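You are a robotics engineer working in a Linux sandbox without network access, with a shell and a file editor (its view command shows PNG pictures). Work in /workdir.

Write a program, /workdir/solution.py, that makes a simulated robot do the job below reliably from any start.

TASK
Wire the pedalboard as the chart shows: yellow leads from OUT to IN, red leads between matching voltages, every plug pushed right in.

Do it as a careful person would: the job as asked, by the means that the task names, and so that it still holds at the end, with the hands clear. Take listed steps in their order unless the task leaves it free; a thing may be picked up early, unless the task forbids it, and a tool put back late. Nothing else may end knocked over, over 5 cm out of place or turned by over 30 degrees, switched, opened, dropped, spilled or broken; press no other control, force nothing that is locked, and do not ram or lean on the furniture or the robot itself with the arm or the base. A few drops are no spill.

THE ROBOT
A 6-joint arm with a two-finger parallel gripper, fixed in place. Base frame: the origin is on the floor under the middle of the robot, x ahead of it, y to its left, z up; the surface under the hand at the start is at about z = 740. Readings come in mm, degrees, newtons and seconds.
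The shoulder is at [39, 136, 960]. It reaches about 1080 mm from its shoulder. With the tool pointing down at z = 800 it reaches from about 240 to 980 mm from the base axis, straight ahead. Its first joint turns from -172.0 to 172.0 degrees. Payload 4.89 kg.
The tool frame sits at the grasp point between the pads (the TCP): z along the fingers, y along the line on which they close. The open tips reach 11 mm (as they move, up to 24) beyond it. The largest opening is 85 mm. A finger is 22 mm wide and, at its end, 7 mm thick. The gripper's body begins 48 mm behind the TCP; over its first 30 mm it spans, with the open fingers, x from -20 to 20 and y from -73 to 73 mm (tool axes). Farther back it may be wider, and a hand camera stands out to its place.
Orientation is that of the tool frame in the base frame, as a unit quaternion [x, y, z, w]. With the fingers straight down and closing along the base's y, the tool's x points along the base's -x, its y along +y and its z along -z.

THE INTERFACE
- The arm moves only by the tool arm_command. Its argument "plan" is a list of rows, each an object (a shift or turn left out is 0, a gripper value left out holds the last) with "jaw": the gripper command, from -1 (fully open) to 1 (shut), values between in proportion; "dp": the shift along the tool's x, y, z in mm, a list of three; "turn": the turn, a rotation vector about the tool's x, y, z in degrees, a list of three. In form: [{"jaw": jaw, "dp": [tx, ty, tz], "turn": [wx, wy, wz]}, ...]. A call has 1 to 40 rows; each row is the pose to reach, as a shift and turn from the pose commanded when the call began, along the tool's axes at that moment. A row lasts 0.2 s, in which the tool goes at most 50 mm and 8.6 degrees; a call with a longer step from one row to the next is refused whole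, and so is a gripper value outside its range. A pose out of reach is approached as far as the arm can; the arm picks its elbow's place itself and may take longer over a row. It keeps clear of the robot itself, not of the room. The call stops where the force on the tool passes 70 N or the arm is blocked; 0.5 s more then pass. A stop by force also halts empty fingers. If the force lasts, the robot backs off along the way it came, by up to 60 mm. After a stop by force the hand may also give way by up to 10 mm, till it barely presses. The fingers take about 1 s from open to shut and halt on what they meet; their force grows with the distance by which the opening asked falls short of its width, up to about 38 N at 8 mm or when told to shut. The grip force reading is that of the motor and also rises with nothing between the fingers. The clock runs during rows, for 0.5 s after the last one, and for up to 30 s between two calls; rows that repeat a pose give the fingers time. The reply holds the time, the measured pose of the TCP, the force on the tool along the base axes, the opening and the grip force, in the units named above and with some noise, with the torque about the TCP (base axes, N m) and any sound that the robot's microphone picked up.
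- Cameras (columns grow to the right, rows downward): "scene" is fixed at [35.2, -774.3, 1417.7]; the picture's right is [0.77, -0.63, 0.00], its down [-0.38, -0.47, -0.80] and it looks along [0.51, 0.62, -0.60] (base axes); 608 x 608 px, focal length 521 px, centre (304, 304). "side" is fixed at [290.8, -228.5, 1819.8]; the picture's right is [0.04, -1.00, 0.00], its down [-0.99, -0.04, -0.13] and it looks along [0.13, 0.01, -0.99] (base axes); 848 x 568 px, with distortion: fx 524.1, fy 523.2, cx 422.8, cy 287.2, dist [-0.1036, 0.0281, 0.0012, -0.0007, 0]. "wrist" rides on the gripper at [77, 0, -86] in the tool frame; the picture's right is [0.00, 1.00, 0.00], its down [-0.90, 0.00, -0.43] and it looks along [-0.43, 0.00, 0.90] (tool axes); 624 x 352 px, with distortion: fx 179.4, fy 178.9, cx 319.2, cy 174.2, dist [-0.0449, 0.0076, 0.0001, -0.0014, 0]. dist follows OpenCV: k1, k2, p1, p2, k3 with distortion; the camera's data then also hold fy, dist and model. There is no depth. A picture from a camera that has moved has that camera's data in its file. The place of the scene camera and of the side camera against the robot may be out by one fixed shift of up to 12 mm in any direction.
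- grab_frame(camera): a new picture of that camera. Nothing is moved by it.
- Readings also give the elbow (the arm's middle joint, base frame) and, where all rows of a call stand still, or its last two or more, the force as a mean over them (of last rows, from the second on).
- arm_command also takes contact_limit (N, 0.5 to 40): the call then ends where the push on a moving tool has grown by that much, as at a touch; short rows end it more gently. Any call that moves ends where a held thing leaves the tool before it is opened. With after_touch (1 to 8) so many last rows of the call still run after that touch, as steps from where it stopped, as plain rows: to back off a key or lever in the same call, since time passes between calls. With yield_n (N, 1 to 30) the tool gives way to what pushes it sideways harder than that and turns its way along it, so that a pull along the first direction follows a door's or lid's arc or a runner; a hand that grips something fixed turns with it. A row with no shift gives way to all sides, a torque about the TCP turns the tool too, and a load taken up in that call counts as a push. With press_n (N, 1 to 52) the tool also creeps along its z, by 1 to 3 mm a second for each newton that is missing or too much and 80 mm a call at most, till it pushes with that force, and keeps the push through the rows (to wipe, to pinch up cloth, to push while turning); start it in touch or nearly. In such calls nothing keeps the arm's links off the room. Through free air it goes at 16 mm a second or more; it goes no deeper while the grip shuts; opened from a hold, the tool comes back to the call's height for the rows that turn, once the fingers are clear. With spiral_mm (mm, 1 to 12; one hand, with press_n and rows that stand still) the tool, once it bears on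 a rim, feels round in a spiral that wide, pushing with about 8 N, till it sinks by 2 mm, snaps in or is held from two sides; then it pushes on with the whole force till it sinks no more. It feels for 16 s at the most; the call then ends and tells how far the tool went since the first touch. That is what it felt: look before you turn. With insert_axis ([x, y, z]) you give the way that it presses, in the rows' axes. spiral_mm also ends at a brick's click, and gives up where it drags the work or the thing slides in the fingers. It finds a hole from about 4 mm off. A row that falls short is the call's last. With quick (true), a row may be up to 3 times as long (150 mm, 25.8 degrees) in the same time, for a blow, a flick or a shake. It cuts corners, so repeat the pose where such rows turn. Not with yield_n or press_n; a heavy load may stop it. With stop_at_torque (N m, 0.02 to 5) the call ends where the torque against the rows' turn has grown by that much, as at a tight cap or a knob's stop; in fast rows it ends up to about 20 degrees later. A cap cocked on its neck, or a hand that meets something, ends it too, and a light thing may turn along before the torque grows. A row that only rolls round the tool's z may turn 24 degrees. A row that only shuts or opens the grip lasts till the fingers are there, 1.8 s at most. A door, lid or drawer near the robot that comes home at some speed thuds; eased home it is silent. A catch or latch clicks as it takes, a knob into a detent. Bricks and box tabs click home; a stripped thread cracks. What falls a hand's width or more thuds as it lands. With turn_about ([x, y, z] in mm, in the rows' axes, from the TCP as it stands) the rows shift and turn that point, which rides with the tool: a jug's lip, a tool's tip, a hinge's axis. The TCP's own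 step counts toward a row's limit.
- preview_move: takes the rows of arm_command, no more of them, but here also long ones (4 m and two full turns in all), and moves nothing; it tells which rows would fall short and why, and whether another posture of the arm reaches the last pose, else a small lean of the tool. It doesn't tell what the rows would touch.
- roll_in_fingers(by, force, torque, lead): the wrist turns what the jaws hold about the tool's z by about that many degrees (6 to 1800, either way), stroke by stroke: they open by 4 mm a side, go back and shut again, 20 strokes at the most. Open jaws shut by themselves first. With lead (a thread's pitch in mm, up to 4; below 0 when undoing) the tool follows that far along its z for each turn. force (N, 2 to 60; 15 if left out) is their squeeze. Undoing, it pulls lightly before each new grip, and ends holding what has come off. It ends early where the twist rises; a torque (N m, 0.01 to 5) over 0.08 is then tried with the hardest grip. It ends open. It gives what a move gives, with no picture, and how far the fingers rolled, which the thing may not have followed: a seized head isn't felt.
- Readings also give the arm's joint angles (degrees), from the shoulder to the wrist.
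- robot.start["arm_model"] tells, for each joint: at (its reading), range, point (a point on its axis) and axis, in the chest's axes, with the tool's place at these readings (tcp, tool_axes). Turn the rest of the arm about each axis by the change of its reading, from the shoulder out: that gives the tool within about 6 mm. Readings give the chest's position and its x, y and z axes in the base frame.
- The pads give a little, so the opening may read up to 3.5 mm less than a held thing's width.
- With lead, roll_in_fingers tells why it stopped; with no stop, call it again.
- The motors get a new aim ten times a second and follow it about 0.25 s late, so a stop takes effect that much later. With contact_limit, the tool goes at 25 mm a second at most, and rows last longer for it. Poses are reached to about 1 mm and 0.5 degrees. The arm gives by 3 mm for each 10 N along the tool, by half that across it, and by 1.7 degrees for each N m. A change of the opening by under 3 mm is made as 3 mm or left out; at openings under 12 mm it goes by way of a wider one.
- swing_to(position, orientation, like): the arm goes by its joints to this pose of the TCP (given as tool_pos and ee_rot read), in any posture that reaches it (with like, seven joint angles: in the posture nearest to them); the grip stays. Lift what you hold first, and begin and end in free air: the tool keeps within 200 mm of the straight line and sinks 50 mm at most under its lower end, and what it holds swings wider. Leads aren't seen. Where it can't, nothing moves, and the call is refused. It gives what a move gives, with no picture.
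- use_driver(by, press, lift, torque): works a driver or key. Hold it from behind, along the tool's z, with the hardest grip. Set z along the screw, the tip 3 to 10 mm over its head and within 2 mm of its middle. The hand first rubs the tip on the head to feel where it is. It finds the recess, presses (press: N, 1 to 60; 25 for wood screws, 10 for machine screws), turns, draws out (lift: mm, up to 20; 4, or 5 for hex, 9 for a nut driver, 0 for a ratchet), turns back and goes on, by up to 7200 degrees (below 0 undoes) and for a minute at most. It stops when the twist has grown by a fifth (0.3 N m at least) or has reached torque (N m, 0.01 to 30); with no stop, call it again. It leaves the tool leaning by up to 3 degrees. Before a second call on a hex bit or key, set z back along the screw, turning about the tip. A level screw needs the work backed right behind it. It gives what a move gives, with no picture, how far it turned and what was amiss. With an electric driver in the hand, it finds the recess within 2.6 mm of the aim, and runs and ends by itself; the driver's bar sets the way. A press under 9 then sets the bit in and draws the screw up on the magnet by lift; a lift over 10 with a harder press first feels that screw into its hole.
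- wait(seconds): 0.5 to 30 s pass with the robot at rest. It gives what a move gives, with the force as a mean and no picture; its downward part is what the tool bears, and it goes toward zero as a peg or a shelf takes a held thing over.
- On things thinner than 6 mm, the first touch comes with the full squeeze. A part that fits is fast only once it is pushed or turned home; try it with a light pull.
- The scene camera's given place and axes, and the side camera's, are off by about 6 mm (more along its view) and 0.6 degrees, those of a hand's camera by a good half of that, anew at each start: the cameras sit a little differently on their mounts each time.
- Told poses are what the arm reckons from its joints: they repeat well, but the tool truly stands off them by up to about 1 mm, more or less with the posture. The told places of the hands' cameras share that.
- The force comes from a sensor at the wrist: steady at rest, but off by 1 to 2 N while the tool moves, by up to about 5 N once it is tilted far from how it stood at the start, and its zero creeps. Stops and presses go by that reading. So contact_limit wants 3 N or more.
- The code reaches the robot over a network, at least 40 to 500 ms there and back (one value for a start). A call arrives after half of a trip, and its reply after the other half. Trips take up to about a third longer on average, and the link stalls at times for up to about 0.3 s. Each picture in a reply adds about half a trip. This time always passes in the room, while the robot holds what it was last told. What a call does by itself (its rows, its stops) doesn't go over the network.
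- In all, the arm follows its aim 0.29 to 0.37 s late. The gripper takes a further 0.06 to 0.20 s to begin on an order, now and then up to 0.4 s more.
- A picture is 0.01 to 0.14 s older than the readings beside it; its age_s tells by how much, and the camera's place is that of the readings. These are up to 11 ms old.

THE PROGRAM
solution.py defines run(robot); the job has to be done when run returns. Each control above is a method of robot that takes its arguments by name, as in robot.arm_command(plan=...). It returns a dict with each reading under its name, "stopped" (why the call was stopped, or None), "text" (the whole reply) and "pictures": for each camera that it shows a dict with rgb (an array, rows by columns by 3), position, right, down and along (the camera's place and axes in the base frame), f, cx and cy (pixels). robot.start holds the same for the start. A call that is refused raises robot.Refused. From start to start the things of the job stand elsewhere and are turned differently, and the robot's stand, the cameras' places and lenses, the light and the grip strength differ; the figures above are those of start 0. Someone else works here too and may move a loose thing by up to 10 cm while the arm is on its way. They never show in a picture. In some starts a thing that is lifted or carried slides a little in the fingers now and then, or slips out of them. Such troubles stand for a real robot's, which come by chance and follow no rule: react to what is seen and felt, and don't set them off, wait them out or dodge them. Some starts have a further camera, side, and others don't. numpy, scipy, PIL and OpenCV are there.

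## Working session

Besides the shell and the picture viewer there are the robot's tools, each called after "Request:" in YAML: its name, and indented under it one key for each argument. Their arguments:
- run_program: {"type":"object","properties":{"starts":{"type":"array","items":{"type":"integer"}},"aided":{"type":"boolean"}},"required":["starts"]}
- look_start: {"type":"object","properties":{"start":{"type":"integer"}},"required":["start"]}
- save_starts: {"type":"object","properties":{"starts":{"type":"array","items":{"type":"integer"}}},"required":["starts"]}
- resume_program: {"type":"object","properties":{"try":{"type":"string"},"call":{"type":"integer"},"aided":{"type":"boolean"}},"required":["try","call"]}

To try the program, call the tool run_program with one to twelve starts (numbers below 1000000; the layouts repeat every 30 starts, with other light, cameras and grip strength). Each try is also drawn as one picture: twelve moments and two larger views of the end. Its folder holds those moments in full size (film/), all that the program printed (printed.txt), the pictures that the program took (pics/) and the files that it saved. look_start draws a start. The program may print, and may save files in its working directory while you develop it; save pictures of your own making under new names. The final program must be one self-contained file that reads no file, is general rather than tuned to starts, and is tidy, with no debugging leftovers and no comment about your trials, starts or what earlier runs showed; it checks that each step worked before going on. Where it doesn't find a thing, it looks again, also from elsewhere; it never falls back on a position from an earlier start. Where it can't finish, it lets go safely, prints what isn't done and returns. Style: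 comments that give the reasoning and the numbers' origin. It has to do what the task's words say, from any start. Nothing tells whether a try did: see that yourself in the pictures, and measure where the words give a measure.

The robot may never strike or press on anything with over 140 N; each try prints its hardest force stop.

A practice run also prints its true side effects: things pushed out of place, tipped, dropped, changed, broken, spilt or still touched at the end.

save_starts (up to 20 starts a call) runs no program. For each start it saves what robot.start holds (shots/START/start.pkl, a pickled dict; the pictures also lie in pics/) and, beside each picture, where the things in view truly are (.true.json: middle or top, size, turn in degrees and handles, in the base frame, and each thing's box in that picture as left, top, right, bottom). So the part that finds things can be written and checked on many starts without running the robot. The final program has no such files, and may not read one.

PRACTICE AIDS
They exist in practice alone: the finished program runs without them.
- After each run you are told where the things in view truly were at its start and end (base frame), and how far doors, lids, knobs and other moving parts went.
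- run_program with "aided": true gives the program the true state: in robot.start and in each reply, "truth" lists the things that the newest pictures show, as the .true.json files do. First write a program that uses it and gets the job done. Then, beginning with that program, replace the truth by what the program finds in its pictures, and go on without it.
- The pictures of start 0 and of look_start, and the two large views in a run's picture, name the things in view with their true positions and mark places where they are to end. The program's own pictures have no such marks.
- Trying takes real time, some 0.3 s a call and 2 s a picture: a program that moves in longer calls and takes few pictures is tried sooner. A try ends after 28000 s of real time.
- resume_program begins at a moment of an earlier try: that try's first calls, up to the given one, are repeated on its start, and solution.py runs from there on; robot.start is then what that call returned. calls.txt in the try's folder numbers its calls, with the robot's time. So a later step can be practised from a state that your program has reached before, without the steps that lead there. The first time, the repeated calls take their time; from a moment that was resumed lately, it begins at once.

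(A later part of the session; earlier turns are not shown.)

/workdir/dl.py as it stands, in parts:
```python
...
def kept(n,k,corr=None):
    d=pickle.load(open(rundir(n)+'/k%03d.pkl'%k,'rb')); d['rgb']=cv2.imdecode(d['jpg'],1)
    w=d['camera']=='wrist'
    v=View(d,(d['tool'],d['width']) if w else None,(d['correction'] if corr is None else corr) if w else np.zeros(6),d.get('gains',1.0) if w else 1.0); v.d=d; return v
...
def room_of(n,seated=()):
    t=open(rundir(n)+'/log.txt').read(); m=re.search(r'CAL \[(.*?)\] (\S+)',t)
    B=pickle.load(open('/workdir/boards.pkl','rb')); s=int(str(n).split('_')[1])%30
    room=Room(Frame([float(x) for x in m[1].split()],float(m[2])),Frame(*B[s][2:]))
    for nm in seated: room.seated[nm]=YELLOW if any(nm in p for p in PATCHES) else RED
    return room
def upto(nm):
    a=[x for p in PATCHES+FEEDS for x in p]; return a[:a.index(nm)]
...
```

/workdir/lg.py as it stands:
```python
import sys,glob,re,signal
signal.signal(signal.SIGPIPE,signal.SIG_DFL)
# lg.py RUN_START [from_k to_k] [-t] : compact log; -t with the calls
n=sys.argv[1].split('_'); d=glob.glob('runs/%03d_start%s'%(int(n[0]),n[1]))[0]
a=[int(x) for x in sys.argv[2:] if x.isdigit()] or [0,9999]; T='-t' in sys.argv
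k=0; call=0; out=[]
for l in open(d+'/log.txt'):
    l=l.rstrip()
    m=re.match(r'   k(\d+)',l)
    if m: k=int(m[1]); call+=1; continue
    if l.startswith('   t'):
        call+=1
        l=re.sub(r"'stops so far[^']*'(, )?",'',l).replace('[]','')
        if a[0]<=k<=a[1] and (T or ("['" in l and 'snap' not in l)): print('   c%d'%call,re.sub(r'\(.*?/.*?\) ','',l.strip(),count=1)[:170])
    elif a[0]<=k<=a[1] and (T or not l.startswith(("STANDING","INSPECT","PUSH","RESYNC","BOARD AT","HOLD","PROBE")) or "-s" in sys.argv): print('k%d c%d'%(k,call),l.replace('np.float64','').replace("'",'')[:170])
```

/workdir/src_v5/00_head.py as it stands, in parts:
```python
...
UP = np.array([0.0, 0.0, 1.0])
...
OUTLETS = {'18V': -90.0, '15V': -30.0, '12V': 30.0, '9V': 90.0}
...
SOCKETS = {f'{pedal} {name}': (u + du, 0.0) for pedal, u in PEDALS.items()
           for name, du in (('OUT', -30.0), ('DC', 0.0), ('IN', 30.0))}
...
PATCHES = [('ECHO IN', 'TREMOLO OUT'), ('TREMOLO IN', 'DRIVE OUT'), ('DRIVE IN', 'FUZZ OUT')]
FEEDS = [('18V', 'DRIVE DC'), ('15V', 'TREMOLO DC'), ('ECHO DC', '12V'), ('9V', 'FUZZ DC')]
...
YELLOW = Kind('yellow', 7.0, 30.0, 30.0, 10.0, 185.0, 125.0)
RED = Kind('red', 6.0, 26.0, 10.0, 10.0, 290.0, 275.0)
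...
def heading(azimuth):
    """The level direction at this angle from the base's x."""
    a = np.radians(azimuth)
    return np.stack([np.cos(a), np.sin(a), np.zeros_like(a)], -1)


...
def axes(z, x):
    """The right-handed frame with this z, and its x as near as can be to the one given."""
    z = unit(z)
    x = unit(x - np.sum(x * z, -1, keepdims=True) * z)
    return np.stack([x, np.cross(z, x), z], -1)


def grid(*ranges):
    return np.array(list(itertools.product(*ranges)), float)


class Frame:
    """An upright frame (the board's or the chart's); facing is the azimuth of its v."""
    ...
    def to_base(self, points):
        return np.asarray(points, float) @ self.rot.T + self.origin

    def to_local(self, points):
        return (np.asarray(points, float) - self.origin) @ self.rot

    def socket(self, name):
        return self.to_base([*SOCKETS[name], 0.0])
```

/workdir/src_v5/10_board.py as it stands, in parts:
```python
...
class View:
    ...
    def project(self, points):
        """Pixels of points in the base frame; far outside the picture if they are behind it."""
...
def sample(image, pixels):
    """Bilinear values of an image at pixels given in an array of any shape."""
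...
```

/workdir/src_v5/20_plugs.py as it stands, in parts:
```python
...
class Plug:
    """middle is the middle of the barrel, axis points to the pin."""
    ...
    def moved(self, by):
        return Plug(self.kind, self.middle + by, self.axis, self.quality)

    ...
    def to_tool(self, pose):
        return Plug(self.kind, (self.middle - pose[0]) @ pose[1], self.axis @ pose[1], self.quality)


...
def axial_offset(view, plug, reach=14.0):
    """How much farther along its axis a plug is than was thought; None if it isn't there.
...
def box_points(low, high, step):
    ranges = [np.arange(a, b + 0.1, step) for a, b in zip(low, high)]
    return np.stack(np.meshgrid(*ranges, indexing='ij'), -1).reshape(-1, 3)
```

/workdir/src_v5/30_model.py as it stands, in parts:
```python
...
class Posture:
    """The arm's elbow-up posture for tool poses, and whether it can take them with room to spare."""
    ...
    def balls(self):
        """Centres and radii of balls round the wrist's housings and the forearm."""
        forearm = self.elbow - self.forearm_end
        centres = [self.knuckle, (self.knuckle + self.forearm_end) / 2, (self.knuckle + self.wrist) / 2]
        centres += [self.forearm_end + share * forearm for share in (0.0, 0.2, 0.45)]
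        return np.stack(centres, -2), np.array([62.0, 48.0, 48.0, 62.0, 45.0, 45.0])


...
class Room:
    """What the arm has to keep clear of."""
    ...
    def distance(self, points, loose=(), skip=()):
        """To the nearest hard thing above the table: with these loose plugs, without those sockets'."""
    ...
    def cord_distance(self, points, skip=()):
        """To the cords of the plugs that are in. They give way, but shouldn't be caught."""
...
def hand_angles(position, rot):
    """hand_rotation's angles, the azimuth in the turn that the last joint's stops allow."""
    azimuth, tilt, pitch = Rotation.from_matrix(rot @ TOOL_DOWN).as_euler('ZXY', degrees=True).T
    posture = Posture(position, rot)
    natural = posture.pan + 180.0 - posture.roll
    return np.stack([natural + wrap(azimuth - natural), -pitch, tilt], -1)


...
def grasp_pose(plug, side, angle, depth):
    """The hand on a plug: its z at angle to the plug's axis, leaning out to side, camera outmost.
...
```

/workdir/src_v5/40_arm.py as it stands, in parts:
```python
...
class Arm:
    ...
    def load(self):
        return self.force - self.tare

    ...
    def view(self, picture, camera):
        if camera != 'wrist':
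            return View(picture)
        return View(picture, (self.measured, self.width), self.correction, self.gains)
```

```bash
cd /workdir && cat > t25.py <<'EOF'
exec(open('dl.py').read())
log=lambda *a:None
from collections import defaultdict
rows=defaultdict(list)
for d in sorted(glob.glob('runs/022_start*')):
    run='%d_%s'%(int(d[5:8]),d.split('start')[1])
    if run=='22_74': continue
    L=open(d+'/log.txt').read().split('\n'); room=room_of(run,upto('18V')); red=False
    for i,l in enumerate(L):
        red|=l.startswith('SCAN red')
        m=re.match(r'   k(\d+) wrist',l)
        if m and red:
            kind=L[i+1].split()[0] if L[i+1] else ''
            p,rot=pickle.load(open(d+'/k%s.pkl'%m[1],'rb'))['tool']
            if kind in('HOLD','STANDING'):
                nm=min(SOCKETS,key=lambda n:np.linalg.norm(room.board.socket(n)-p-rot[:,2]*24)); kind+=' '+nm
            c,r=Posture(p,rot).balls(); rows[kind].append(round((room.cord_distance(c)-r).min()))
for k,v in rows.items(): print(k,len(v),sorted(v)[:12])
# radial laying options
B=pickle.load(open('boards.pkl','rb'))
for s in (16,21):
    o,f,co,cf=B[s]; o=o.copy(); o[2]=805.5
    for first,second in FEEDS:
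        room=Room(Frame(o,f),Frame(co,cf))
        for nm in upto(first): room.seated[nm]=YELLOW if any(nm in p for p in PATCHES) else RED
        out=[]
        for az in np.arange(0,360,15.):
            away=heading(f+az); sock=room.board.socket(first)
            plug=Plug(RED,np.append((sock+240*away)[:2],room.table+6),away)
            spot = plug.middle + box_points((-40, -20, 0), (70, 20, 0), 4) @ axes(UP, away).T
            cord = sock + np.linspace(15, 150, 20)[:, None] * away + 35 * UP
            if (room.board.to_local(spot)[:, 1].min() < -110 or room.distance(spot).min() < 5 or min(room.distance(cord).min(), room.cord_distance(cord).min()) < 6): continue
            e=[]
            for turn in (0,-30,30):
                q=Plug(RED,plug.middle,heading(f+az+turn)); p,rot=grasp_pose(q,UP,48. if second in OUTLETS else 55.,5.3); po=Posture(p,rot); c,r=po.balls()
                e.append('%d'%(room.cord_distance(c)-r).min() if po.possible else 'x')
            out.append('%d:%s'%(az,'/'.join(e)))
        print(s,first,*out)
EOF
python3 t25.py
```

```text
SCAN 113 [107, 120, 123, 131, 134, 135, 136, 137, 137, 139, 145, 145]
FIT 184 [-55, -42, -41, -39, -36, -36, -33, -32, -32, -31, -30, -28]
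HOLD 18V 14 [58, 63, 66, 68, 69, 69, 71, 73, 74, 75, 76, 78]
STANDING 18V 29 [78, 78, 80, 81, 83, 88, 88, 88, 89, 90, 93, 93]
HOLD DRIVE DC 16 [157, 161, 165, 166, 168, 170, 172, 173, 178, 179, 180, 180]
STANDING DRIVE DC 16 [157, 157, 164, 164, 165, 167, 167, 168, 175, 175, 175, 175]
HOLD 15V 19 [61, 62, 67, 67, 71, 71, 72, 76, 77, 79, 79, 82]
STANDING 15V 28 [84, 84, 87, 87, 88, 94, 94, 96, 97, 98, 100, 100]
HOLD TREMOLO DC 16 [157, 167, 170, 173, 174, 176, 177, 179, 181, 185, 185, 186]
STANDING TREMOLO DC 33 [156, 167, 167, 170, 170, 170, 172, 173, 174, 179, 180, 180]
t629 1 [221]
t639 1 [230]
BOARD 14 [228, 228, 228, 228, 228, 229, 232, 232, 232, 232, 233, 233]
t651 1 [161]
t664 1 [231]
t676 2 [161, 238]
t689 1 [232]
t701 1 [161]
t714 1 [232]
t726 1 [161]
t740 1 [232]
t752 1 [161]
t765 1 [231]
HOLD ECHO DC 15 [156, 158, 159, 160, 161, 163, 163, 163, 163, 164, 164, 164]
STANDING ECHO DC 17 [151, 151, 158, 159, 159, 159, 159, 159, 159, 159, 160, 160]
HOLD 12V 19 [68, 70, 73, 76, 77, 77, 77, 79, 81, 81, 81, 82]
STANDING 12V 21 [87, 88, 88, 90, 91, 91, 94, 96, 96, 96, 97, 98]
HOLD 9V 15 [9, 18, 18, 27, 31, 38, 44, 50, 90, 97, 97, 98]
STANDING 9V 22 [30, 31, 38, 38, 50, 51, 58, 61, 106, 107, 109, 111]
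HOLD FUZZ DC 23 [154, 159, 164, 166, 169, 169, 169, 170, 171, 173, 174, 176]
STANDING FUZZ DC 25 [161, 161, 170, 170, 170, 170, 174, 174, 176, 177, 181, 182]
STANDING TREMOLO OUT 10 [215, 239, 242, 242, 243, 243, 249, 250, 251, 265]
STANDING FUZZ OUT 8 [229, 231, 234, 242, 243, 267, 271, 271]
t1103 1 [223]
INSPECT 2 [207, 213]
t1126 1 [161]
t1140 1 [232]
t1153 1 [164]
t1168 1 [232]
t1181 1 [161]
t1195 1 [231]
t1209 1 [161]
t1223 1 [231]
t1237 1 [161]
t1251 1 [231]
t1265 1 [161]
t1279 1 [232]
t1330 1 [217]
 11 [357, 359, 359, 360, 361, 361, 361, 362, 362, 362, 363]
STANDING DRIVE IN 2 [248, 265]
t417 1 [170]
t433 1 [233]
STANDING ECHO IN 8 [241, 247, 247, 248, 249, 260, 265, 275]
t1023 1 [159]
STANDING DRIVE OUT 5 [234, 248, 264, 267, 269]
t999 1 [217]
t960 1 [229]
STANDING TREMOLO IN 1 [229]
t987 1 [229]
t1006 1 [231]
t914 1 [223]
t1045 1 [189]
t1064 1 [212]
t1066 1 [211]
t653 1 [90]
t717 1 [91]
t745 1 [226]
t750 1 [241]
16 18V 0:x/-2/-9 15:-15/-8/5 30:-10/x/11 45:-20/x/23 60:-36/-60/33 75:-35/-21/31 90:-18/18/25 105:4/35/21 120:14/47/22 285:-58/0/-39 345:x/3/-17
16 15V 0:x/-9/-8 15:-9/-16/0 30:-13/x/12 45:-31/-48/28 60:-50/-44/27 75:-40/-20/25 285:-57/-6/-40
16 ECHO DC 0:x/-46/-61 15:-42/-63/-59 30:-39/x/-47 45:-36/x/-41 60:-20/15/-32 75:0/51/-27 90:19/87/-12 105:40/120/0 330:-45/-29/x 345:-50/-37/-44
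16 9V 30:-33/x/26 45:-52/-52/21 60:-46/-35/20 75:-29/-22/21 240:-10/17/31 255:-29/9/12 270:-57/10/5 285:-48/23/-11 300:-25/38/x
21 18V 0:x/18/5 15:0/11/19 30:0/x/31 45:-14/x/38 60:-27/-59/34 75:-42/-38/30 90:-32/2/31 105:-10/30/23 120:9/44/21 285:-55/7/-38 300:-55/21/-53
21 15V 15:-7/-4/15 30:-9/x/27 45:-20/x/34 60:-41/-60/33 75:-46/-25/27 285:-55/1/-40 300:-44/11/x
21 ECHO DC 0:x/-33/-56 15:x/-49/-46 30:-42/-58/-38 45:-45/x/-32 60:-38/x/-23 75:-20/27/-27 90:0/61/-18 105:20/94/-5 345:-61/-25/-40
21 9V 45:-45/-59/26 60:-50/-33/22 75:-33/-25/22 240:-9/18/32 255:-28/10/13 270:-55/11/5 285:-49/22/-11 300:-26/38/x 315:-6/30/-8
```

```bash
cd /workdir && cat ks.py | head -20; python3 ks.py 22_46:71,78,79,80 2 2.4 220,120,480,280
```

```text
# ks.py RUN_START k,k,k cols scale [x0,y0,x1,y1] -> v/a.jpg
exec(open('/workdir/dl.py').read())
ims=[]
for part in sys.argv[1].split('+'):
    r,ks=part.split(':')
    for k in ks.split(','):
        im=kept(r,int(k)).rgb
        if len(sys.argv)>4:
            x0,y0,x1,y1=map(int,sys.argv[4].split(',')); im=im[y0:y1,x0:x1]
        im=np.ascontiguousarray(im); cv2.putText(im,r+':'+k,(2,12),0,0.4,(255,0,255),1); ims.append(im)
save(ims,int(sys.argv[2]),'a',float(sys.argv[3]))
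(768, 1248, 3)
```

View /workdir/v/a.jpg

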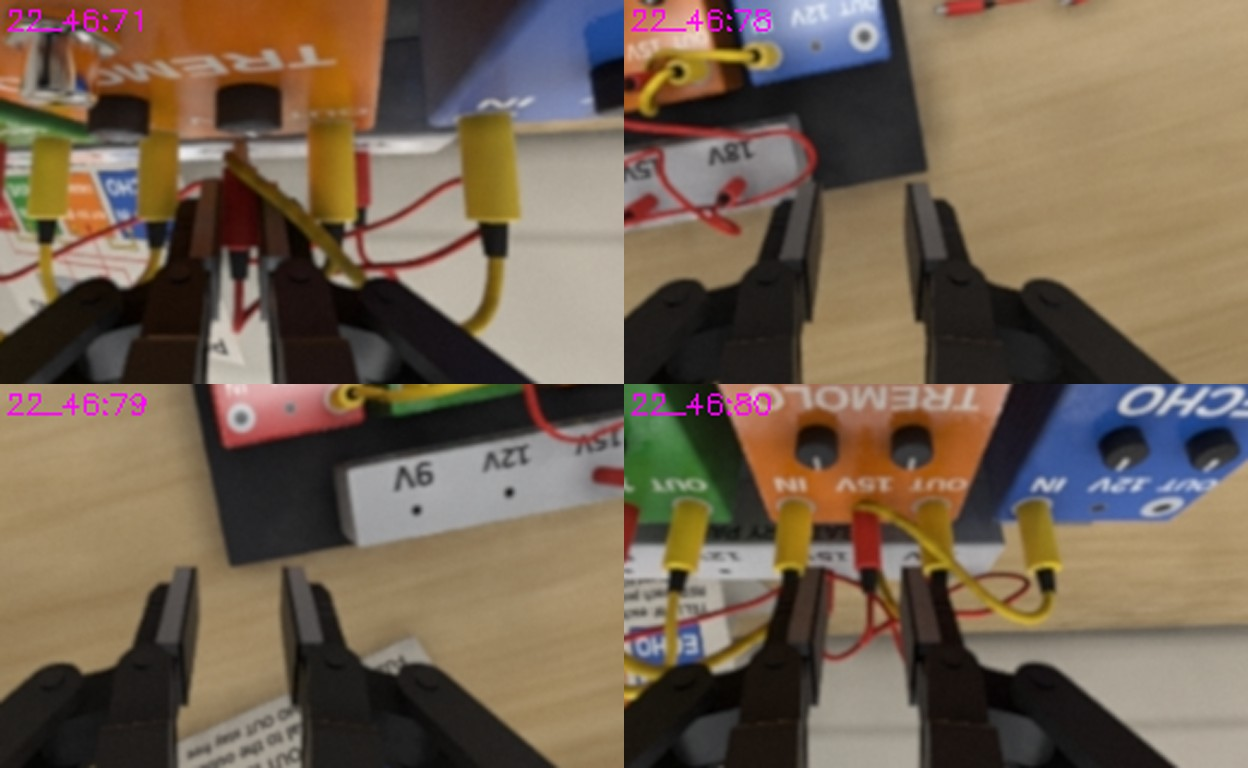

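```bash
cd /workdir && for r in 22_65 22_54; do echo == $r; python3 lg.py $r -s | grep -B11 -A9 'does not enter' | cut -c1-150; done; echo == 67; python3 lg.py 22_67 -s | grep -B5 -A3 'askew' | cut -c1-150; echo == 48;  python3 lg.py 22_48 -s | grep -B3 -A3 'no way' | cut -c1-150
```

```text
== 22_65
k13 c29 PARTNER [-32.   4. -43.] (-134 -5 59.7 az298 el-81 q1.03) err [ 1.3 -3.9 -0. ] at [-134.    0.   50.] tilt 11
k14 c31 HOLD 0.125 true: out -0.4 up -0.2 tilt 7
k14 c31 PARTNER [-32.   3. -43.] (-134 -4 59.9 az297 el-81 q1.04) err [ 1.2 -3.7  0.2] at [-134.    0.   50.] tilt 11
k15 c33 PARTNER [-32.   4. -29.] (-133 -3 38.4 az300 el-83 q1.05) err [ 0.5 -2.6 -0.3] at [-132.    0.   29.] tilt 8
k16 c35 HOLD 0.125 true: out 0.3 up -0.2 tilt 7
k16 c35 STANDING ECHO IN 0 -21.125 -0.1 1.04 err [ 1.  -0.7 -0.7] at [-129.    1.   27.] tilt 1
k16 c37 PROBE 0 0 0.4 [2.7 0.2 0.1] [ 1.3  1.2 15.3]
k17 c39 HOLD -0.375 true: out 0.0 up 0.6 tilt 9
k17 c41 PROBE 2.5 0 0.6 [0.4 0.2 0. ] [ 2.   0.2 14. ]
k17 c42 PUSH 0.1 [ 2.3  0.8 18.2] False
k18 c44 HOLD -0.875 true: out 1.7 up -0.1 tilt 11
k18 c45 SETBACK (ECHO IN, TREMOLO OUT) the plug does not enter TREMOLO OUT
k19 c49 PUT (440 135 -55.7 az30 el0 q1.00)
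k21 c56 BOARD AT [-0.1  0.4  0. ] -0.01 27 [4.1 6.3 0. ]
k22 c58 SCAN yellow 337 99 [(516 167 -58.5 az10 el0 q1.03), (318 190 -58.5 az109 el0 q1.03), (332 150 -58.5 az109 el0 q1.02), (301 83 -58.5 az90 el0 q
k23 c60 FIT 2 (301 83 -59.2 az90 el1 q1.03)
k24 c62 FIT 3 (301 83 -59.5 az90 el1 q1.02)
k24 c62 GRASP 11.6 [81. 54.  0.] 36.0 True err [ 0.1 -1.2 -0.3] at [291.  84. -58.] tilt 90
k25 c67 HOLD -0.375 true: out 0.5 up 0.5 tilt 6
k25 c67 PARTNER [ 25.  18. -48.] (-73 16 112.4 az70 el-80 q1.01) err [ 0.7 -2.5 -0.3] at [-75.  19. 103.] tilt 13
k26 c69 HOLD 0.625 true: out 0.5 up -0.1 tilt 6
== 22_54
k11 c25 PARTNER [ 31.  11. -33.] (-78 -2 38.5 az71 el-82 q1.02) err [ 0.1 -1.8 -0.1] at [-80.  -0.  29.] tilt 8
k12 c27 HOLD 0.125 true: out 0.0 up -0.1 tilt 4
k12 c27 STANDING TREMOLO OUT 0 -21.875 0.1 0.93 err [ 0.  -1.1  0.2] at [-83.   1.  27.] tilt 2
k12 c29 PROBE 0 0 0.3 [ 1.2 -0.   0.5] [-0.9 -0.3 17.3]
k13 c31 HOLD -0.375 true: out 0.9 up -0.2 tilt 5
k13 c33 PROBE 2.5 0 0.3 [-1.1 -0.3  1. ] [-0.9  0.4 16.8]
k14 c35 HOLD -0.125 true: out 1.0 up 0.0 tilt 7
k14 c37 PROBE -2.5 0 0.2 [ 4.  -0.5  0.7] [ 0.3  0.8 17.4]
k15 c39 HOLD -0.375 true: out 1.7 up -0.1 tilt 9
k15 c41 PROBE 0 2.2 0.6 [ 1.1 -2.3  0.6] [-0.7  0.8 17.1]
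k16 c43 HOLD -0.375 true: out 1.5 up -0.9 tilt 11
k16 c44 SETBACK (ECHO IN, TREMOLO OUT) the plug does not enter ECHO IN
k17 c49 PUT (440 90 -55.5 az0 el-0 q1.00)
k19 c56 BOARD AT [-0.2 -1.1  0. ] 0.05 22 [ 4.2 -6.9  0. ]
k20 c58 SCAN yellow 328 -23 [(439 87 -58.5 az17 el0 q1.02), (353 7 -58.5 az67 el0 q0.99), (313 -84 -58.5 az89 el0 q0.96), (299 34 -58.5 az84 el0 q0.95
k21 c60 FIT 2 (353 7 -58.9 az67 el1 q0.98)
k22 c62 FIT 3 (353 7 -58.8 az67 el2 q0.96)
k22 c62 GRASP 13.2 [69. 54.  0.] 36.0 True err [ 0.7 -1.8 -0.2] at [343.  12. -58.] tilt 90
k23 c67 HOLD 1.125 true: out -0.2 up -1.1 tilt 5
k23 c67 PARTNER [-31.  15. -50.] (-146 12 107.6 az283 el-79 q1.04) err [-0.2 -2.1  0. ] at [-144.   15.   98.] tilt 14
k24 c69 HOLD 0.375 true: out 0.1 up 0.1 tilt 5
== 67
k93 c335 FIT 2 (-269 83 -60.4 az275 el1 q1.04)
k94 c337 FIT 3 (-269 83 -60.5 az276 el1 q1.04)
k94 c337 GRASP 10.1 [277.  54.  -0.] 36.0 True
k94 c340 LAY (-238 197 -59.5 az60 el0 q1.00)
k95 c343 HOLD None
k95 c343 SETBACK (15V, TREMOLO DC) the plug sits askew in the fingers
k96 c348 PUT (-380 180 -58.5 az300 el-0 q1.00)
k98 c355 BOARD AT [0.2 0.1 0. ] 0.05 7 [3.8 6.6 0. ]
k99 c357 SCAN red -309 -7 [(-387 102 -59.5 az254 el0 q1.05), (-380 189 -59.5 az256 el0 q1.04), (-322 -47 -59.5 az262 el0 q1.04), (-316 -5 -59.5 az262 
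k100 c359 FIT 2 (-386 103 -60.5 az254 el1 q1.05)
k101 c361 FIT 3 (-386 103 -60.4 az254 el1 q1.04)
k101 c361 GRASP 10.1 [254.  54.  -0.] 36.0 True
k101 c364 LAY (-238 197 -59.5 az60 el0 q1.00)
k102 c367 HOLD None
k102 c367 SETBACK (15V, TREMOLO DC) the plug sits askew in the fingers
k103 c373 PUT (-320 180 -57.7 az90 el-0 q1.00)
k106 c382 SCAN red -318 18 [(-321 -46 -59.5 az262 el0 q1.05), (-290 -85 -59.5 az282 el0 q1.05), (-281 -126 -59.5 az282 el0 q1.05), (-316 -5 -59.5 az26
k107 c384 SCAN red -340 -40 [(-322 -47 -59.5 az262 el0 q1.04), (-281 -126 -59.5 az282 el0 q1.04), (-316 -5 -59.5 az262 el0 q1.04), (-290 -85 -59.5 az2
== 48
k60 c242 FIT 3 (-300 85 -60.7 az267 el0 q1.02)
k60 c242 GRASP 10.1 [270.  54.  -0.] 36.0 True
k60 c245 LAY (-210 285 -59.5 az30 el0 q1.00)
k60 c245 SETBACK (18V, DRIVE DC) no way to lay the free end
k61 c249 PUT (-440 0 -57.2 az300 el0 q1.00)
k63 c256 BOARD AT [0.1 0.1 0. ] 0.02 11 [ 5.2 -4.1  0. ]
k64 c258 SCAN red -313 -46 [(-272 -10 -59.5 az258 el0 q1.02), (-281 -51 -59.5 az257 el0 q1.00), (-286 -109 -59.5 az250 el0 q0.99), (-300 -148 -59.5 az
```

```bash
cd /workdir && cat > t26.py <<'EOF'
exec(open('dl.py').read())
Y=[];R=[]
for d in sorted(glob.glob('runs/022_start*')):
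    L=open(d+'/log.txt').read().split('\n'); hold='';red=False
    for i,l in enumerate(L):
        if l.startswith('HOLD'): hold=l
        if l.startswith('SCAN'): red='red' in l
        if l.startswith('PROBE'):
            m=re.match(r'PROBE (\S+) (\S+) (\S+) \[(.*?)\] \[(.*?)\]',l); off=[float(x) for x in m[4].split()]; ld=[float(x) for x in m[5].split()]
            F=[eval(re.search(r' F (\[.*?\])',x)[1])[2] for x in L[:i] if x.startswith('   t')][-3:]
            t=re.search(r'out (\S+) up (\S+) tilt (\d+)',hold)
            (R if red else Y).append((float(m[3]),off[2],round(F[1]-F[0],1),ld[2],t and (float(t[1]),int(t[3]))))
print('yellow'); print(*['%s/%s F%s/%s %s'%r for r in sorted(Y,key=lambda r:r[0])],sep=' | ')
print('red'); print(*['%s/%s F%s/%s'%r[:4] for r in sorted(R,key=lambda r:r[0])[::4]],sep=' | ')
v=kept('22_65',16); print([t for t in v.d['truth'] if 'plug' in t['name']][:2]); print(hand_angles(*v.d['tool']))
EOF
python3 t26.py; python3 ks.py 22_67:95,102 2 2.4 220,120,480,280
```

```text
yellow
0.1/0.5 F8.5/15.4 (0.4, 5) | 0.2/0.7 F8.4/17.4 (1.0, 7) | 0.2/0.9 F8.9/17.2 (0.8, 5) | 0.2/0.3 F7.9/15.0 (0.4, 6) | 0.3/0.5 F6.7/17.3 (0.0, 4) | 0.3/1.0 F7.7/16.8 (0.9, 5) | 0.3/0.9 F9.3/15.7 (-0.1, 6) | 0.4/0.1 F7.5/15.3 (0.3, 7) | 0.6/0.6 F8.9/17.1 (1.7, 9) | 0.6/0.0 F7.8/14.0 (0.0, 9) | 3.0/-5.8 F1.3/1.3 (-0.1, 0) | 3.5/-7.1 F0.5/0.9 (-0.1, 1) | 3.6/-7.0 F0.5/-0.3 (-0.8, 1) | 3.7/-6.9 F0.6/-0.2 (-0.3, 1) | 3.7/-6.8 F0.7/1.4 (-0.0, 1) | 3.8/-6.9 F0.0/-0.1 (-0.2, 1) | 3.8/-6.4 F1.8/0.3 (0.3, 1) | 3.9/-7.0 F0.7/0.2 (0.0, 1) | 3.9/-7.1 F0.3/-0.1 (-0.2, 1) | 3.9/-7.5 F0.0/0.3 (-0.1, 1) | 4.0/-7.2 F0.2/0.2 (-0.8, 1) | 4.0/-6.9 F0.2/0.5 (-0.3, 1) | 4.1/-6.6 F0.5/0.1 (-0.7, 1) | 4.1/-6.8 F1.5/-0.5 (0.2, 1) | 4.1/-7.5 F0.5/0.7 (0.2, 1) | 4.1/-6.7 F0.3/-0.4 (-0.3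, 1) | 4.1/-7.1 F1.2/-0.2 (0.0, 1) | 4.1/-7.0 F0.5/-0.2 (-0.7, 1) | 4.1/-6.5 F0.4/-0.0 (-0.1, 1) | 4.1/-6.9 F1.5/0.2 (0.6, 0) | 4.2/-7.4 F-1.0/-0.0 (-0.8, 1) | 4.2/-7.2 F-0.3/0.3 (0.1, 1) | 4.3/-6.8 F1.6/0.5 (0.8, 1) | 4.5/-7.4 F1.1/-0.3 (0.2, 3) | 4.5/-6.9 F2.2/-0.2 (0.0, 1) | 4.8/-7.0 F0.9/0.0 (-0.4, 1) | 5.1/-7.2 F0.8/-0.0 (-0.3, 1) | 5.4/-6.5 F3.0/0.7 (0.1, 1) | 5.4/-7.2 F2.6/-0.1 (1.4, 2) | 6.0/-7.0 F4.6/0.1 (0.6, 2) | 6.0/-7.8 F4.0/-0.2 (-0.1, 3) | 6.8/-7.4 F7.6/0.8 (0.3, 6) | 6.8/-7.2 F5.6/0.4 (0.3, 7)
red
0.1/0.2 F11.5/22.6 | 1.1/-3.0 F4.6/8.8 | 1.5/-2.8 F3.2/9.0 | 1.7/-3.1 F3.5/8.2 | 1.7/-3.6 F4.0/7.8 | 1.7/-3.0 F5.1/10.8 | 1.8/-3.4 F4.4/7.8 | 1.8/-3.7 F4.3/8.5 | 1.9/-3.6 F3.6/8.7 | 1.9/-3.9 F3.1/9.2 | 2.0/-3.1 F4.4/10.0 | 2.0/-3.7 F3.7/8.8 | 2.1/-3.7 F4.5/9.5 | 2.1/-3.9 F4.3/8.5 | 2.1/-4.0 F3.4/8.5 | 2.2/-4.2 F2.5/8.0 | 2.2/-3.5 F3.2/8.4 | 2.3/-4.3 F2.3/7.2 | 2.3/-3.3 F3.2/8.6 | 2.4/-4.7 F2.0/7.5 | 2.4/-4.5 F2.9/8.0 | 2.5/-4.3 F3.6/9.2 | 2.7/-4.4 F2.9/7.4
[{'name': 'yellow patch plug', 'centre': [674.0, 74.0, 845.0], 'size': [14.0, 14.0, 70.0], 'yaw': 8.0, 'tilt': 7, 'foot_top_z': [809.0, 881.0]}, {'name': 'yellow patch plug', 'centre': [681.0, 120.0, 832.0], 'size': [14.0, 14.0, 70.0], 'yaw': 7.0, 'tilt': 1, 'foot_top_z': [797.0, 867.0]}]
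[ 1.82137877e+02 -3.61073425e+01  9.44577899e-02]
(384, 1248, 3)
```

View /workdir/v/a.jpg

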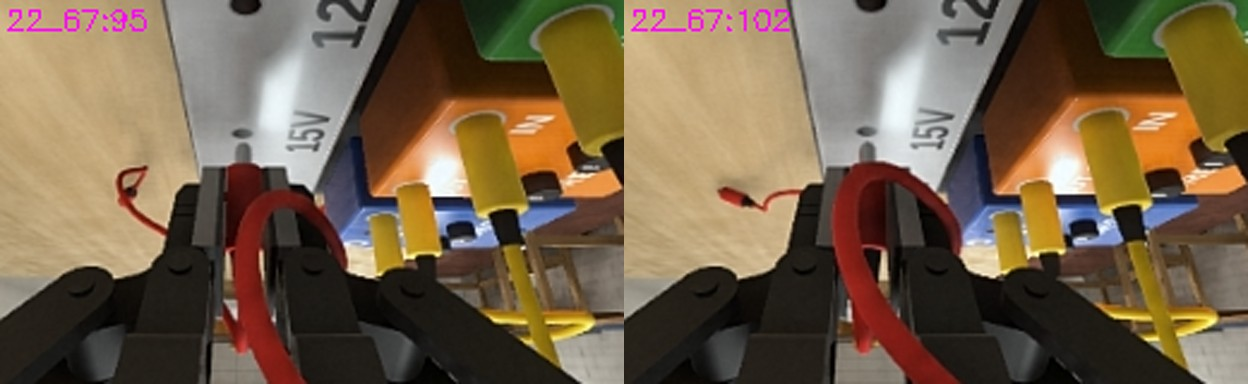

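```bash
cd /workdir && for d in runs/021_start* runs/022_start*; do echo -n "$(basename $d | cut -c2-3,10-): "; awk '/^SCAN red/{exit} /^GRASP/{printf " G%s:", ($0~/ 36.0 /?"36":($0~/ 42.0 /?"42":"5x"))} /^HOLD.*tilt/{printf "%s,", $NF}' $d/log.txt | cut -c1-130; echo -n ""; echo; done | grep -v '^$'; python3 ks.py 22_65:9,16,17,18+22_47:9,12 3 3 250,130,390,270
```

```text
2131:  G36:1,1,1,1,1,1,1,0, G36: G36:3,3,3,3,3,3,1, G36: G36:0,0,0,0,0, G36:1,
2133:  G36:1,0,0,0,0,0, G36:1, G42:1,1,1,1, G36:1, G5x: G36:1,1,1,1,1,1, G36:
2134:  G36:1,1,1,1,1, G36:1, G36:1,1,1,0,0,0, G36: G36:1,1,1,1, G36:1,
2135:  G36:1,1,1,1,1,1, G36:0, G36:0,0,0,0,0,0,1, G36: G5x: G36:1,1,1,1,1,1,1, G36:1,1,1, G36:1, G42:9,
2136:  G36:1,1,1,1,1,1,0, G36:1, G5x: G36:7,7,7,7,7,7,48, G36:1, G42: G5x: G36:2,2,2,2,4,1, G36:1,
2137:  G36:1,1,1, G36: G5x:1, G5x:1, G5x:1, G5x:1, G5x:1,1,1,1,1,1,1,1,1,1,2,2,2,2,2,2,2,2,2,2,2,2,2,2,0, G36:1,
2138:  G36:0,0,0,0,0,0, G36:1, G36:0,1,1,1,1,1,0, G36: G36:0,1,1,1,1,1, G36:1,
2139:  G36:1,1,1,1,1,1,0, G36:1, G36:1,1,1,1,1,1,0, G36:1, G42:1,1,1,1,1,1, G36:1,
2140:  G42:1,1,1,1,1, G36: G36:1,1,1,1,1,1, G36: G5x: G36:1,1,1,1,1,1,1, G36:
2142:  G36:1,0,0,0, G36: G5x: G36:1,1,1,1,1,1, G36:1, G5x: G36:1,1,1,1,1,1, G36:
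2144:  G42:0,0,0,0,0,0, G36: G5x:1,1,1,1,1,1,0, G36:1, G5x: G36:1,1,1,1,1, G36:
2145:  G5x:1,1,1,1,1,1, G36:1, G5x: G36:1,1,1,1,1,1, G36:
2246:  G36:3,3,3,3, G36:1, G42:1,1,1,1, G36: G5x: G36:1,1,1,1,1,1, G36:1,
2247:  G5x:1,1,1, G36:0, G5x:1,1,1,1,1, G36: G5x: G36:1,1,1,1,1, G36:
2248:  G36:0,0,0,0,0,0,0, G36:1, G5x: G36:1,1,1,1,1,1,0, G36:1, G5x: G36:1,1,1,1, G36:1,
2249:  G36:1,1,1,1, G36:1, G36:1,1,1,1,1,1,1, G36: G36:0,1,1,1,1,1,1, G36:1,
2250:  G42:1,1,1,1, G36: G36:1,1,1,1,1,1,1, G36:1, G5x:1,1,1,1,1,1,1,1,1,1,1,1, G36:1,
2251:  G36:1,1,1,1,1, G36: G36:1,1,1,1, G36:1, G36:1,0,1,1,1,1,1,1, G36:1,
2252:  G36:1,1,1,1,1,1,1, G36: G36:1,1,1,1,1,1,1, G36: G36:1,1,1,1, G36:1,
2253:  G36:1,2,2,2, G36:1, G36:1,1,1,1,1,1,0, G36:1, G36:1,1,1,1,1,1,1, G36:
2254:  G36:4,4,4,5,7,9,11, G36:5,5,5,5,5,6,1, G36: G36:0,0,0,0,0,0,1,1,1,1,1, G36:1, G36:2,2,2,2,2,2,2, G36:
2265:  G36:7,7,7,7,7,7,7,9,11, G36:6,6,6,6,6,7,4, G36:0, G36:3,3,3,3,3, G36: G5x:1,1,1,1,1,1,1,1,1,1,1, G36:
2267:  G36:1,1,1,1, G36: G5x:0, G5x:0,1,0,0,0,0,0,0,0,0,0,0,0,0,0,0,0,0,0,0,0,0,0,0,0, G36:1, G5x: G36:1,1,1,1,1,1,1, G36:
2274: 
(840, 1260, 3)
```

View /workdir/v/a.jpg

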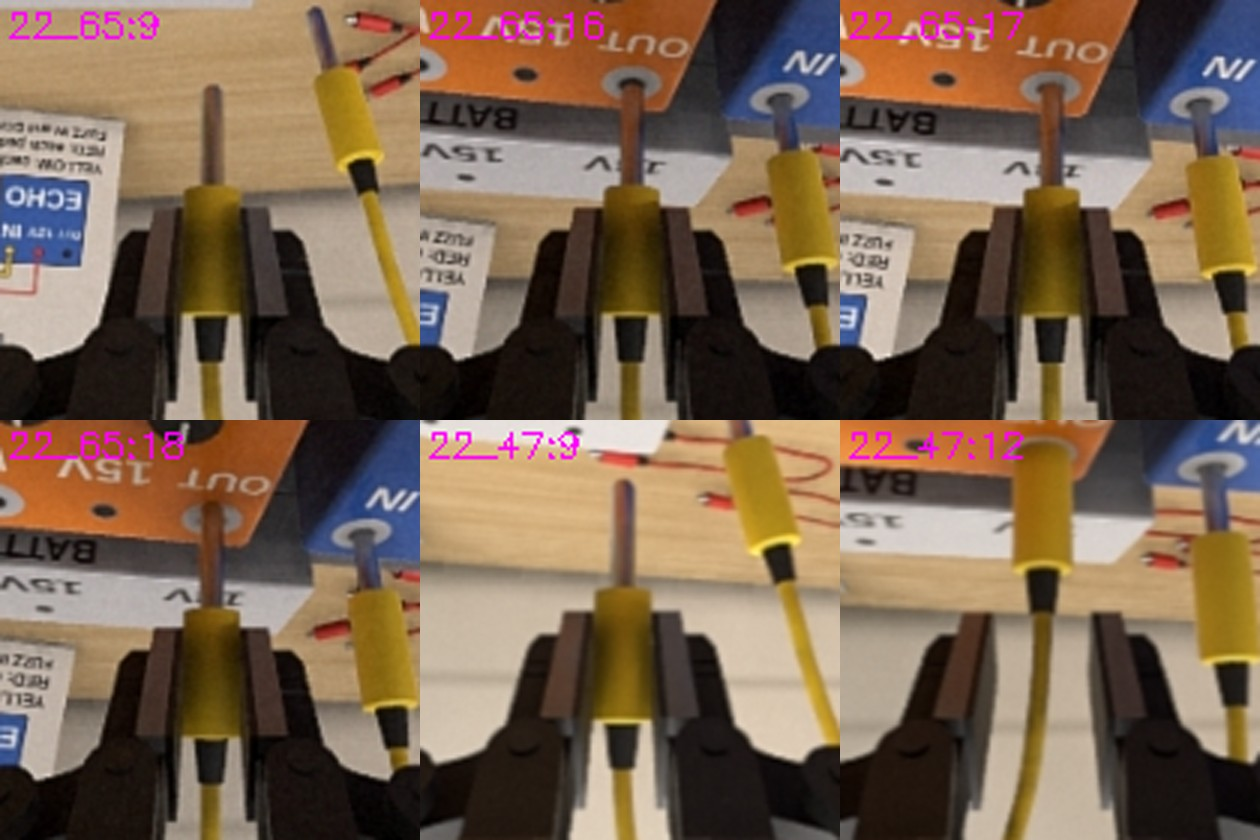

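```bash
cd /workdir && cat > t27.py <<'EOF'
exec(open('dl.py').read())
log=lambda *a:None
data=[]
for d in sorted(glob.glob('runs/021_start*')+glob.glob('runs/022_start*')):
    run='%d_%s'%(int(d[5:8]),d.split('start')[1])
    if run=='22_74': continue
    L=open(d+'/log.txt').read().split('\n'); k=0; g=0
    for i,l in enumerate(L):
        if l.startswith('SCAN red'): break
        m=re.match(r'   k(\d+)',l)
        if m: k=int(m[1])
        m=re.match(r'GRASP (\S+) \[(.*?)\] (\S+)',l)
        if m: ang=float(m[3]); score=float(m[1]); g+=1; n=0
        m=re.match(r'HOLD (\S+) true: out (\S+) up (\S+) tilt (\d+)',l)
        if m and score<20 and m[1]!='None':
            n+=1
            if n<=6: data.append((run,k,g,ang,score,int(m[4]),L[i+1].split()[0]))
pickle.dump(data,open('holds.pkl','wb')); print(len(data))
def face_offset(view,plug):
    half=plug.kind.barrel/2; frame=axes(plug.axis,view.position-plug.face)
    offs=np.arange(-6,6.01,0.25)
    local=grid((plug.kind.radius*0.95,),(-2,0,2),offs+half).reshape(3,-1,3)
    pr=(sample(view.rgb,view.project(plug.middle+local@frame.T))*view.gains).mean(0)
    s=np.minimum(pr[:,0],pr[:,1])-pr[:,2]; g=pr[:,1]-pr[:,2]
    c=(np.minimum(pr[:,0],pr[:,1])-pr[:,2])/(pr.max(1)+12)
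    i=np.argmax(g[:-6]-g[6:])+3
    w=np.maximum(g[:-1]-g[1:],0)[max(i-6,0):i+6]; o=(offs[:-1]+.125)[max(i-6,0):i+6]
    return (w*o).sum()/w.sum()
def tip_offset(view,plug):
    frame=axes(plug.axis,view.position-plug.tip); offs=np.arange(-16,14.01,0.25)
    def strip(ys): return sample(view.rgb,view.project(plug.tip+grid((0,),ys,offs).reshape(len(ys),-1,3)@frame.T))
    side=strip((-5.5,5.5)); mid=strip((-2,-1,0,1,2))
    bg=side[0]+np.linspace(3.5,7.5,5)[:,None,None]/11*(side[1]-side[0])
    dif=np.linalg.norm(mid-bg,axis=-1).mean(0)
    sc=[dif[i-20:i].mean()-dif[i:i+16].mean() for i in range(20,len(offs)-16)]
    i=int(np.argmax(sc))+20
    return offs[i],dif[i-20:i].mean(),dif[i:i+16].mean()
from collections import defaultdict
G=defaultdict(list)
for run,k,g,ang,score,tilt,nxt in data:
    v=kept(run,k); p0=Plug(YELLOW,np.zeros(3),np.array([1.,0,0])); held=p0.to_tool(grasp_pose(p0,UP,ang,5.6))
    p=held.to_base(v.d['tool']); o=axial_offset(v,p)
    if o is None: continue
    p=p.moved(o*p.axis); t=tip_offset(v,p)
    G[run,g,ang].append((tilt,face_offset(v,p),t[0],t[2]/t[1]))
for key,r in sorted(G.items(),key=lambda kv:kv[1][0][0])[::-1][:26]+sorted(G.items(),key=lambda kv:kv[1][0][0])[:30:3]:
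    r=np.array(r); print(key[0],int(key[2]),'t%d'%r[0,0],'face',r[:,1].round(1),'tip',' '.join('%.1f%s'%(a,'?' if b>0.45 else '') for a,b in r[:,2:]))
EOF
python3 t27.py
```

```text
386
21_35 42 t9 face [-0.1] tip -2.8
22_65 36 t7 face [1.4 1.6 1.4 1.4 1.4 1.4] tip 5.8 5.8 5.8 5.8 5.5 5.5
21_36 36 t7 face [1.8 1.8 2.1 1.8 1.8 1.8] tip 6.5 6.5 7.0 6.5 6.5 6.8
22_65 36 t6 face [1.5 1.5 1.5 1.2 1.5 1.4] tip 5.2 5.2 4.5 8.2 7.0 6.0
22_54 36 t5 face [1.1 0.8 1.1 0.9 1.3 1.3] tip 4.2 3.5 4.0 6.5 6.8 4.8
22_54 36 t4 face [1.3 1.3 1.3 1.5 1.5 1.9] tip 4.5 3.8 6.2 7.0 5.8 9.0
22_65 36 t3 face [0.6 0.6 0.8 0.8 0.6] tip 0.0 -0.2 0.2 0.2 7.8
22_46 36 t3 face [1.4 1.3 1.7 1.3] tip 3.8 3.8 3.8 8.2
21_31 36 t3 face [1.2 1.  0.9 0.9 1.2 0.9] tip 3.5 2.8 2.8 2.5 2.5 6.5
22_54 36 t2 face [0.7 0.9 1.  1.2 1.  1.2] tip 1.0? 3.5 2.8 2.5 3.0 3.8
21_36 36 t2 face [0.7 0.9 0.8 0.6 1.1 0.5] tip 2.0 2.2 2.2 2.0 6.2 -3.5
22_67 36 t1 face [0.9 0.8 0.8 0.9 0.9 0.7] tip 1.2 1.5 3.8 2.0 2.2 2.2
22_67 36 t1 face [0.8 0.7 0.6 0.9] tip 2.0 1.8 6.8 -2.0
22_65 55 t1 face [0.6 0.9 0.7 0.8 0.9 0.9] tip -5.2? 1.0 -8.5? 1.0 -4.5 -0.5
22_53 36 t1 face [1.  1.  0.8 1.1 0.8 1.1] tip 0.8 0.5 2.2 2.2 1.8 -0.2
22_53 36 t1 face [1.3 0.8 0.8 0.8 0.8 1. ] tip 2.0 -4.8? 2.8 8.5 2.8 8.5
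22_53 36 t1 face [1.7 1.4 1.7 1.4] tip 2.8 3.0 2.8 7.8
22_52 36 t1 face [1.1 1.2 0.6 1.2] tip 1.8 2.8 1.5 7.8
22_52 36 t1 face [0.8 0.8 0.8 0.9 0.8 0.8] tip 2.0 2.2 2.2 2.2 2.8 2.5
22_52 36 t1 face [1.  1.  1.  1.  1.1 1. ] tip 2.0 2.2 2.5 2.5 2.2 2.0
22_51 36 t1 face [0.9 0.9 0.9 0.9 0.9 0.9] tip 3.0 2.0 2.0 2.0 4.5 3.8
22_51 36 t1 face [0.8 0.8 0.8 0.8] tip 9.8 2.0 2.0 7.0
22_51 36 t1 face [0.9 0.4 0.4 0.3 1.1] tip 1.5 1.8 1.8 6.2 -4.0
22_50 55 t1 face [0.5 0.9 0.7 0.7 0.9 0.9] tip 1.0 2.0 3.0 2.2 3.0 -5.0
22_50 36 t1 face [1.3 1.5 1.  1.1 1.3 1. ] tip 0.2 2.8 2.5 2.5 2.5 2.0
22_50 42 t1 face [1.4 1.1 1.1 1.1] tip 2.5? 2.0 2.0 7.2
21_31 36 t0 face [0.8 0.6 0.6 0.4 0.8] tip 1.5 1.8 1.5 1.2 7.2
21_38 36 t0 face [1.1 1.1 0.9 0.9 1.1 0.9] tip 2.2 2.5 2.5 2.5 2.2 8.2
22_48 36 t0 face [1.  1.3 1.1 1.1 1.1 1.3] tip 2.0 2.8 2.2 2.0 2.5 2.5
22_67 48 t0 face [0.4] tip 3.8
21_33 36 t1 face [1.4 1.4 1.2 1.4 1.4 0.9] tip 2.8 2.8 2.5 3.0 2.5? 6.8
21_34 36 t1 face [1.1 1.  1.  1.1 0.9] tip 2.0 2.5 2.2 2.2 8.5
21_35 36 t1 face [1.1 1.  0.9 0.9 0.9 0.9] tip 2.2 2.0 2.2 2.5 2.0 6.8
21_35 36 t1 face [1.1] tip 2.0
21_37 48 t1 face [0.4] tip 2.0
21_37 55 t1 face [0.4] tip -11.0?
```

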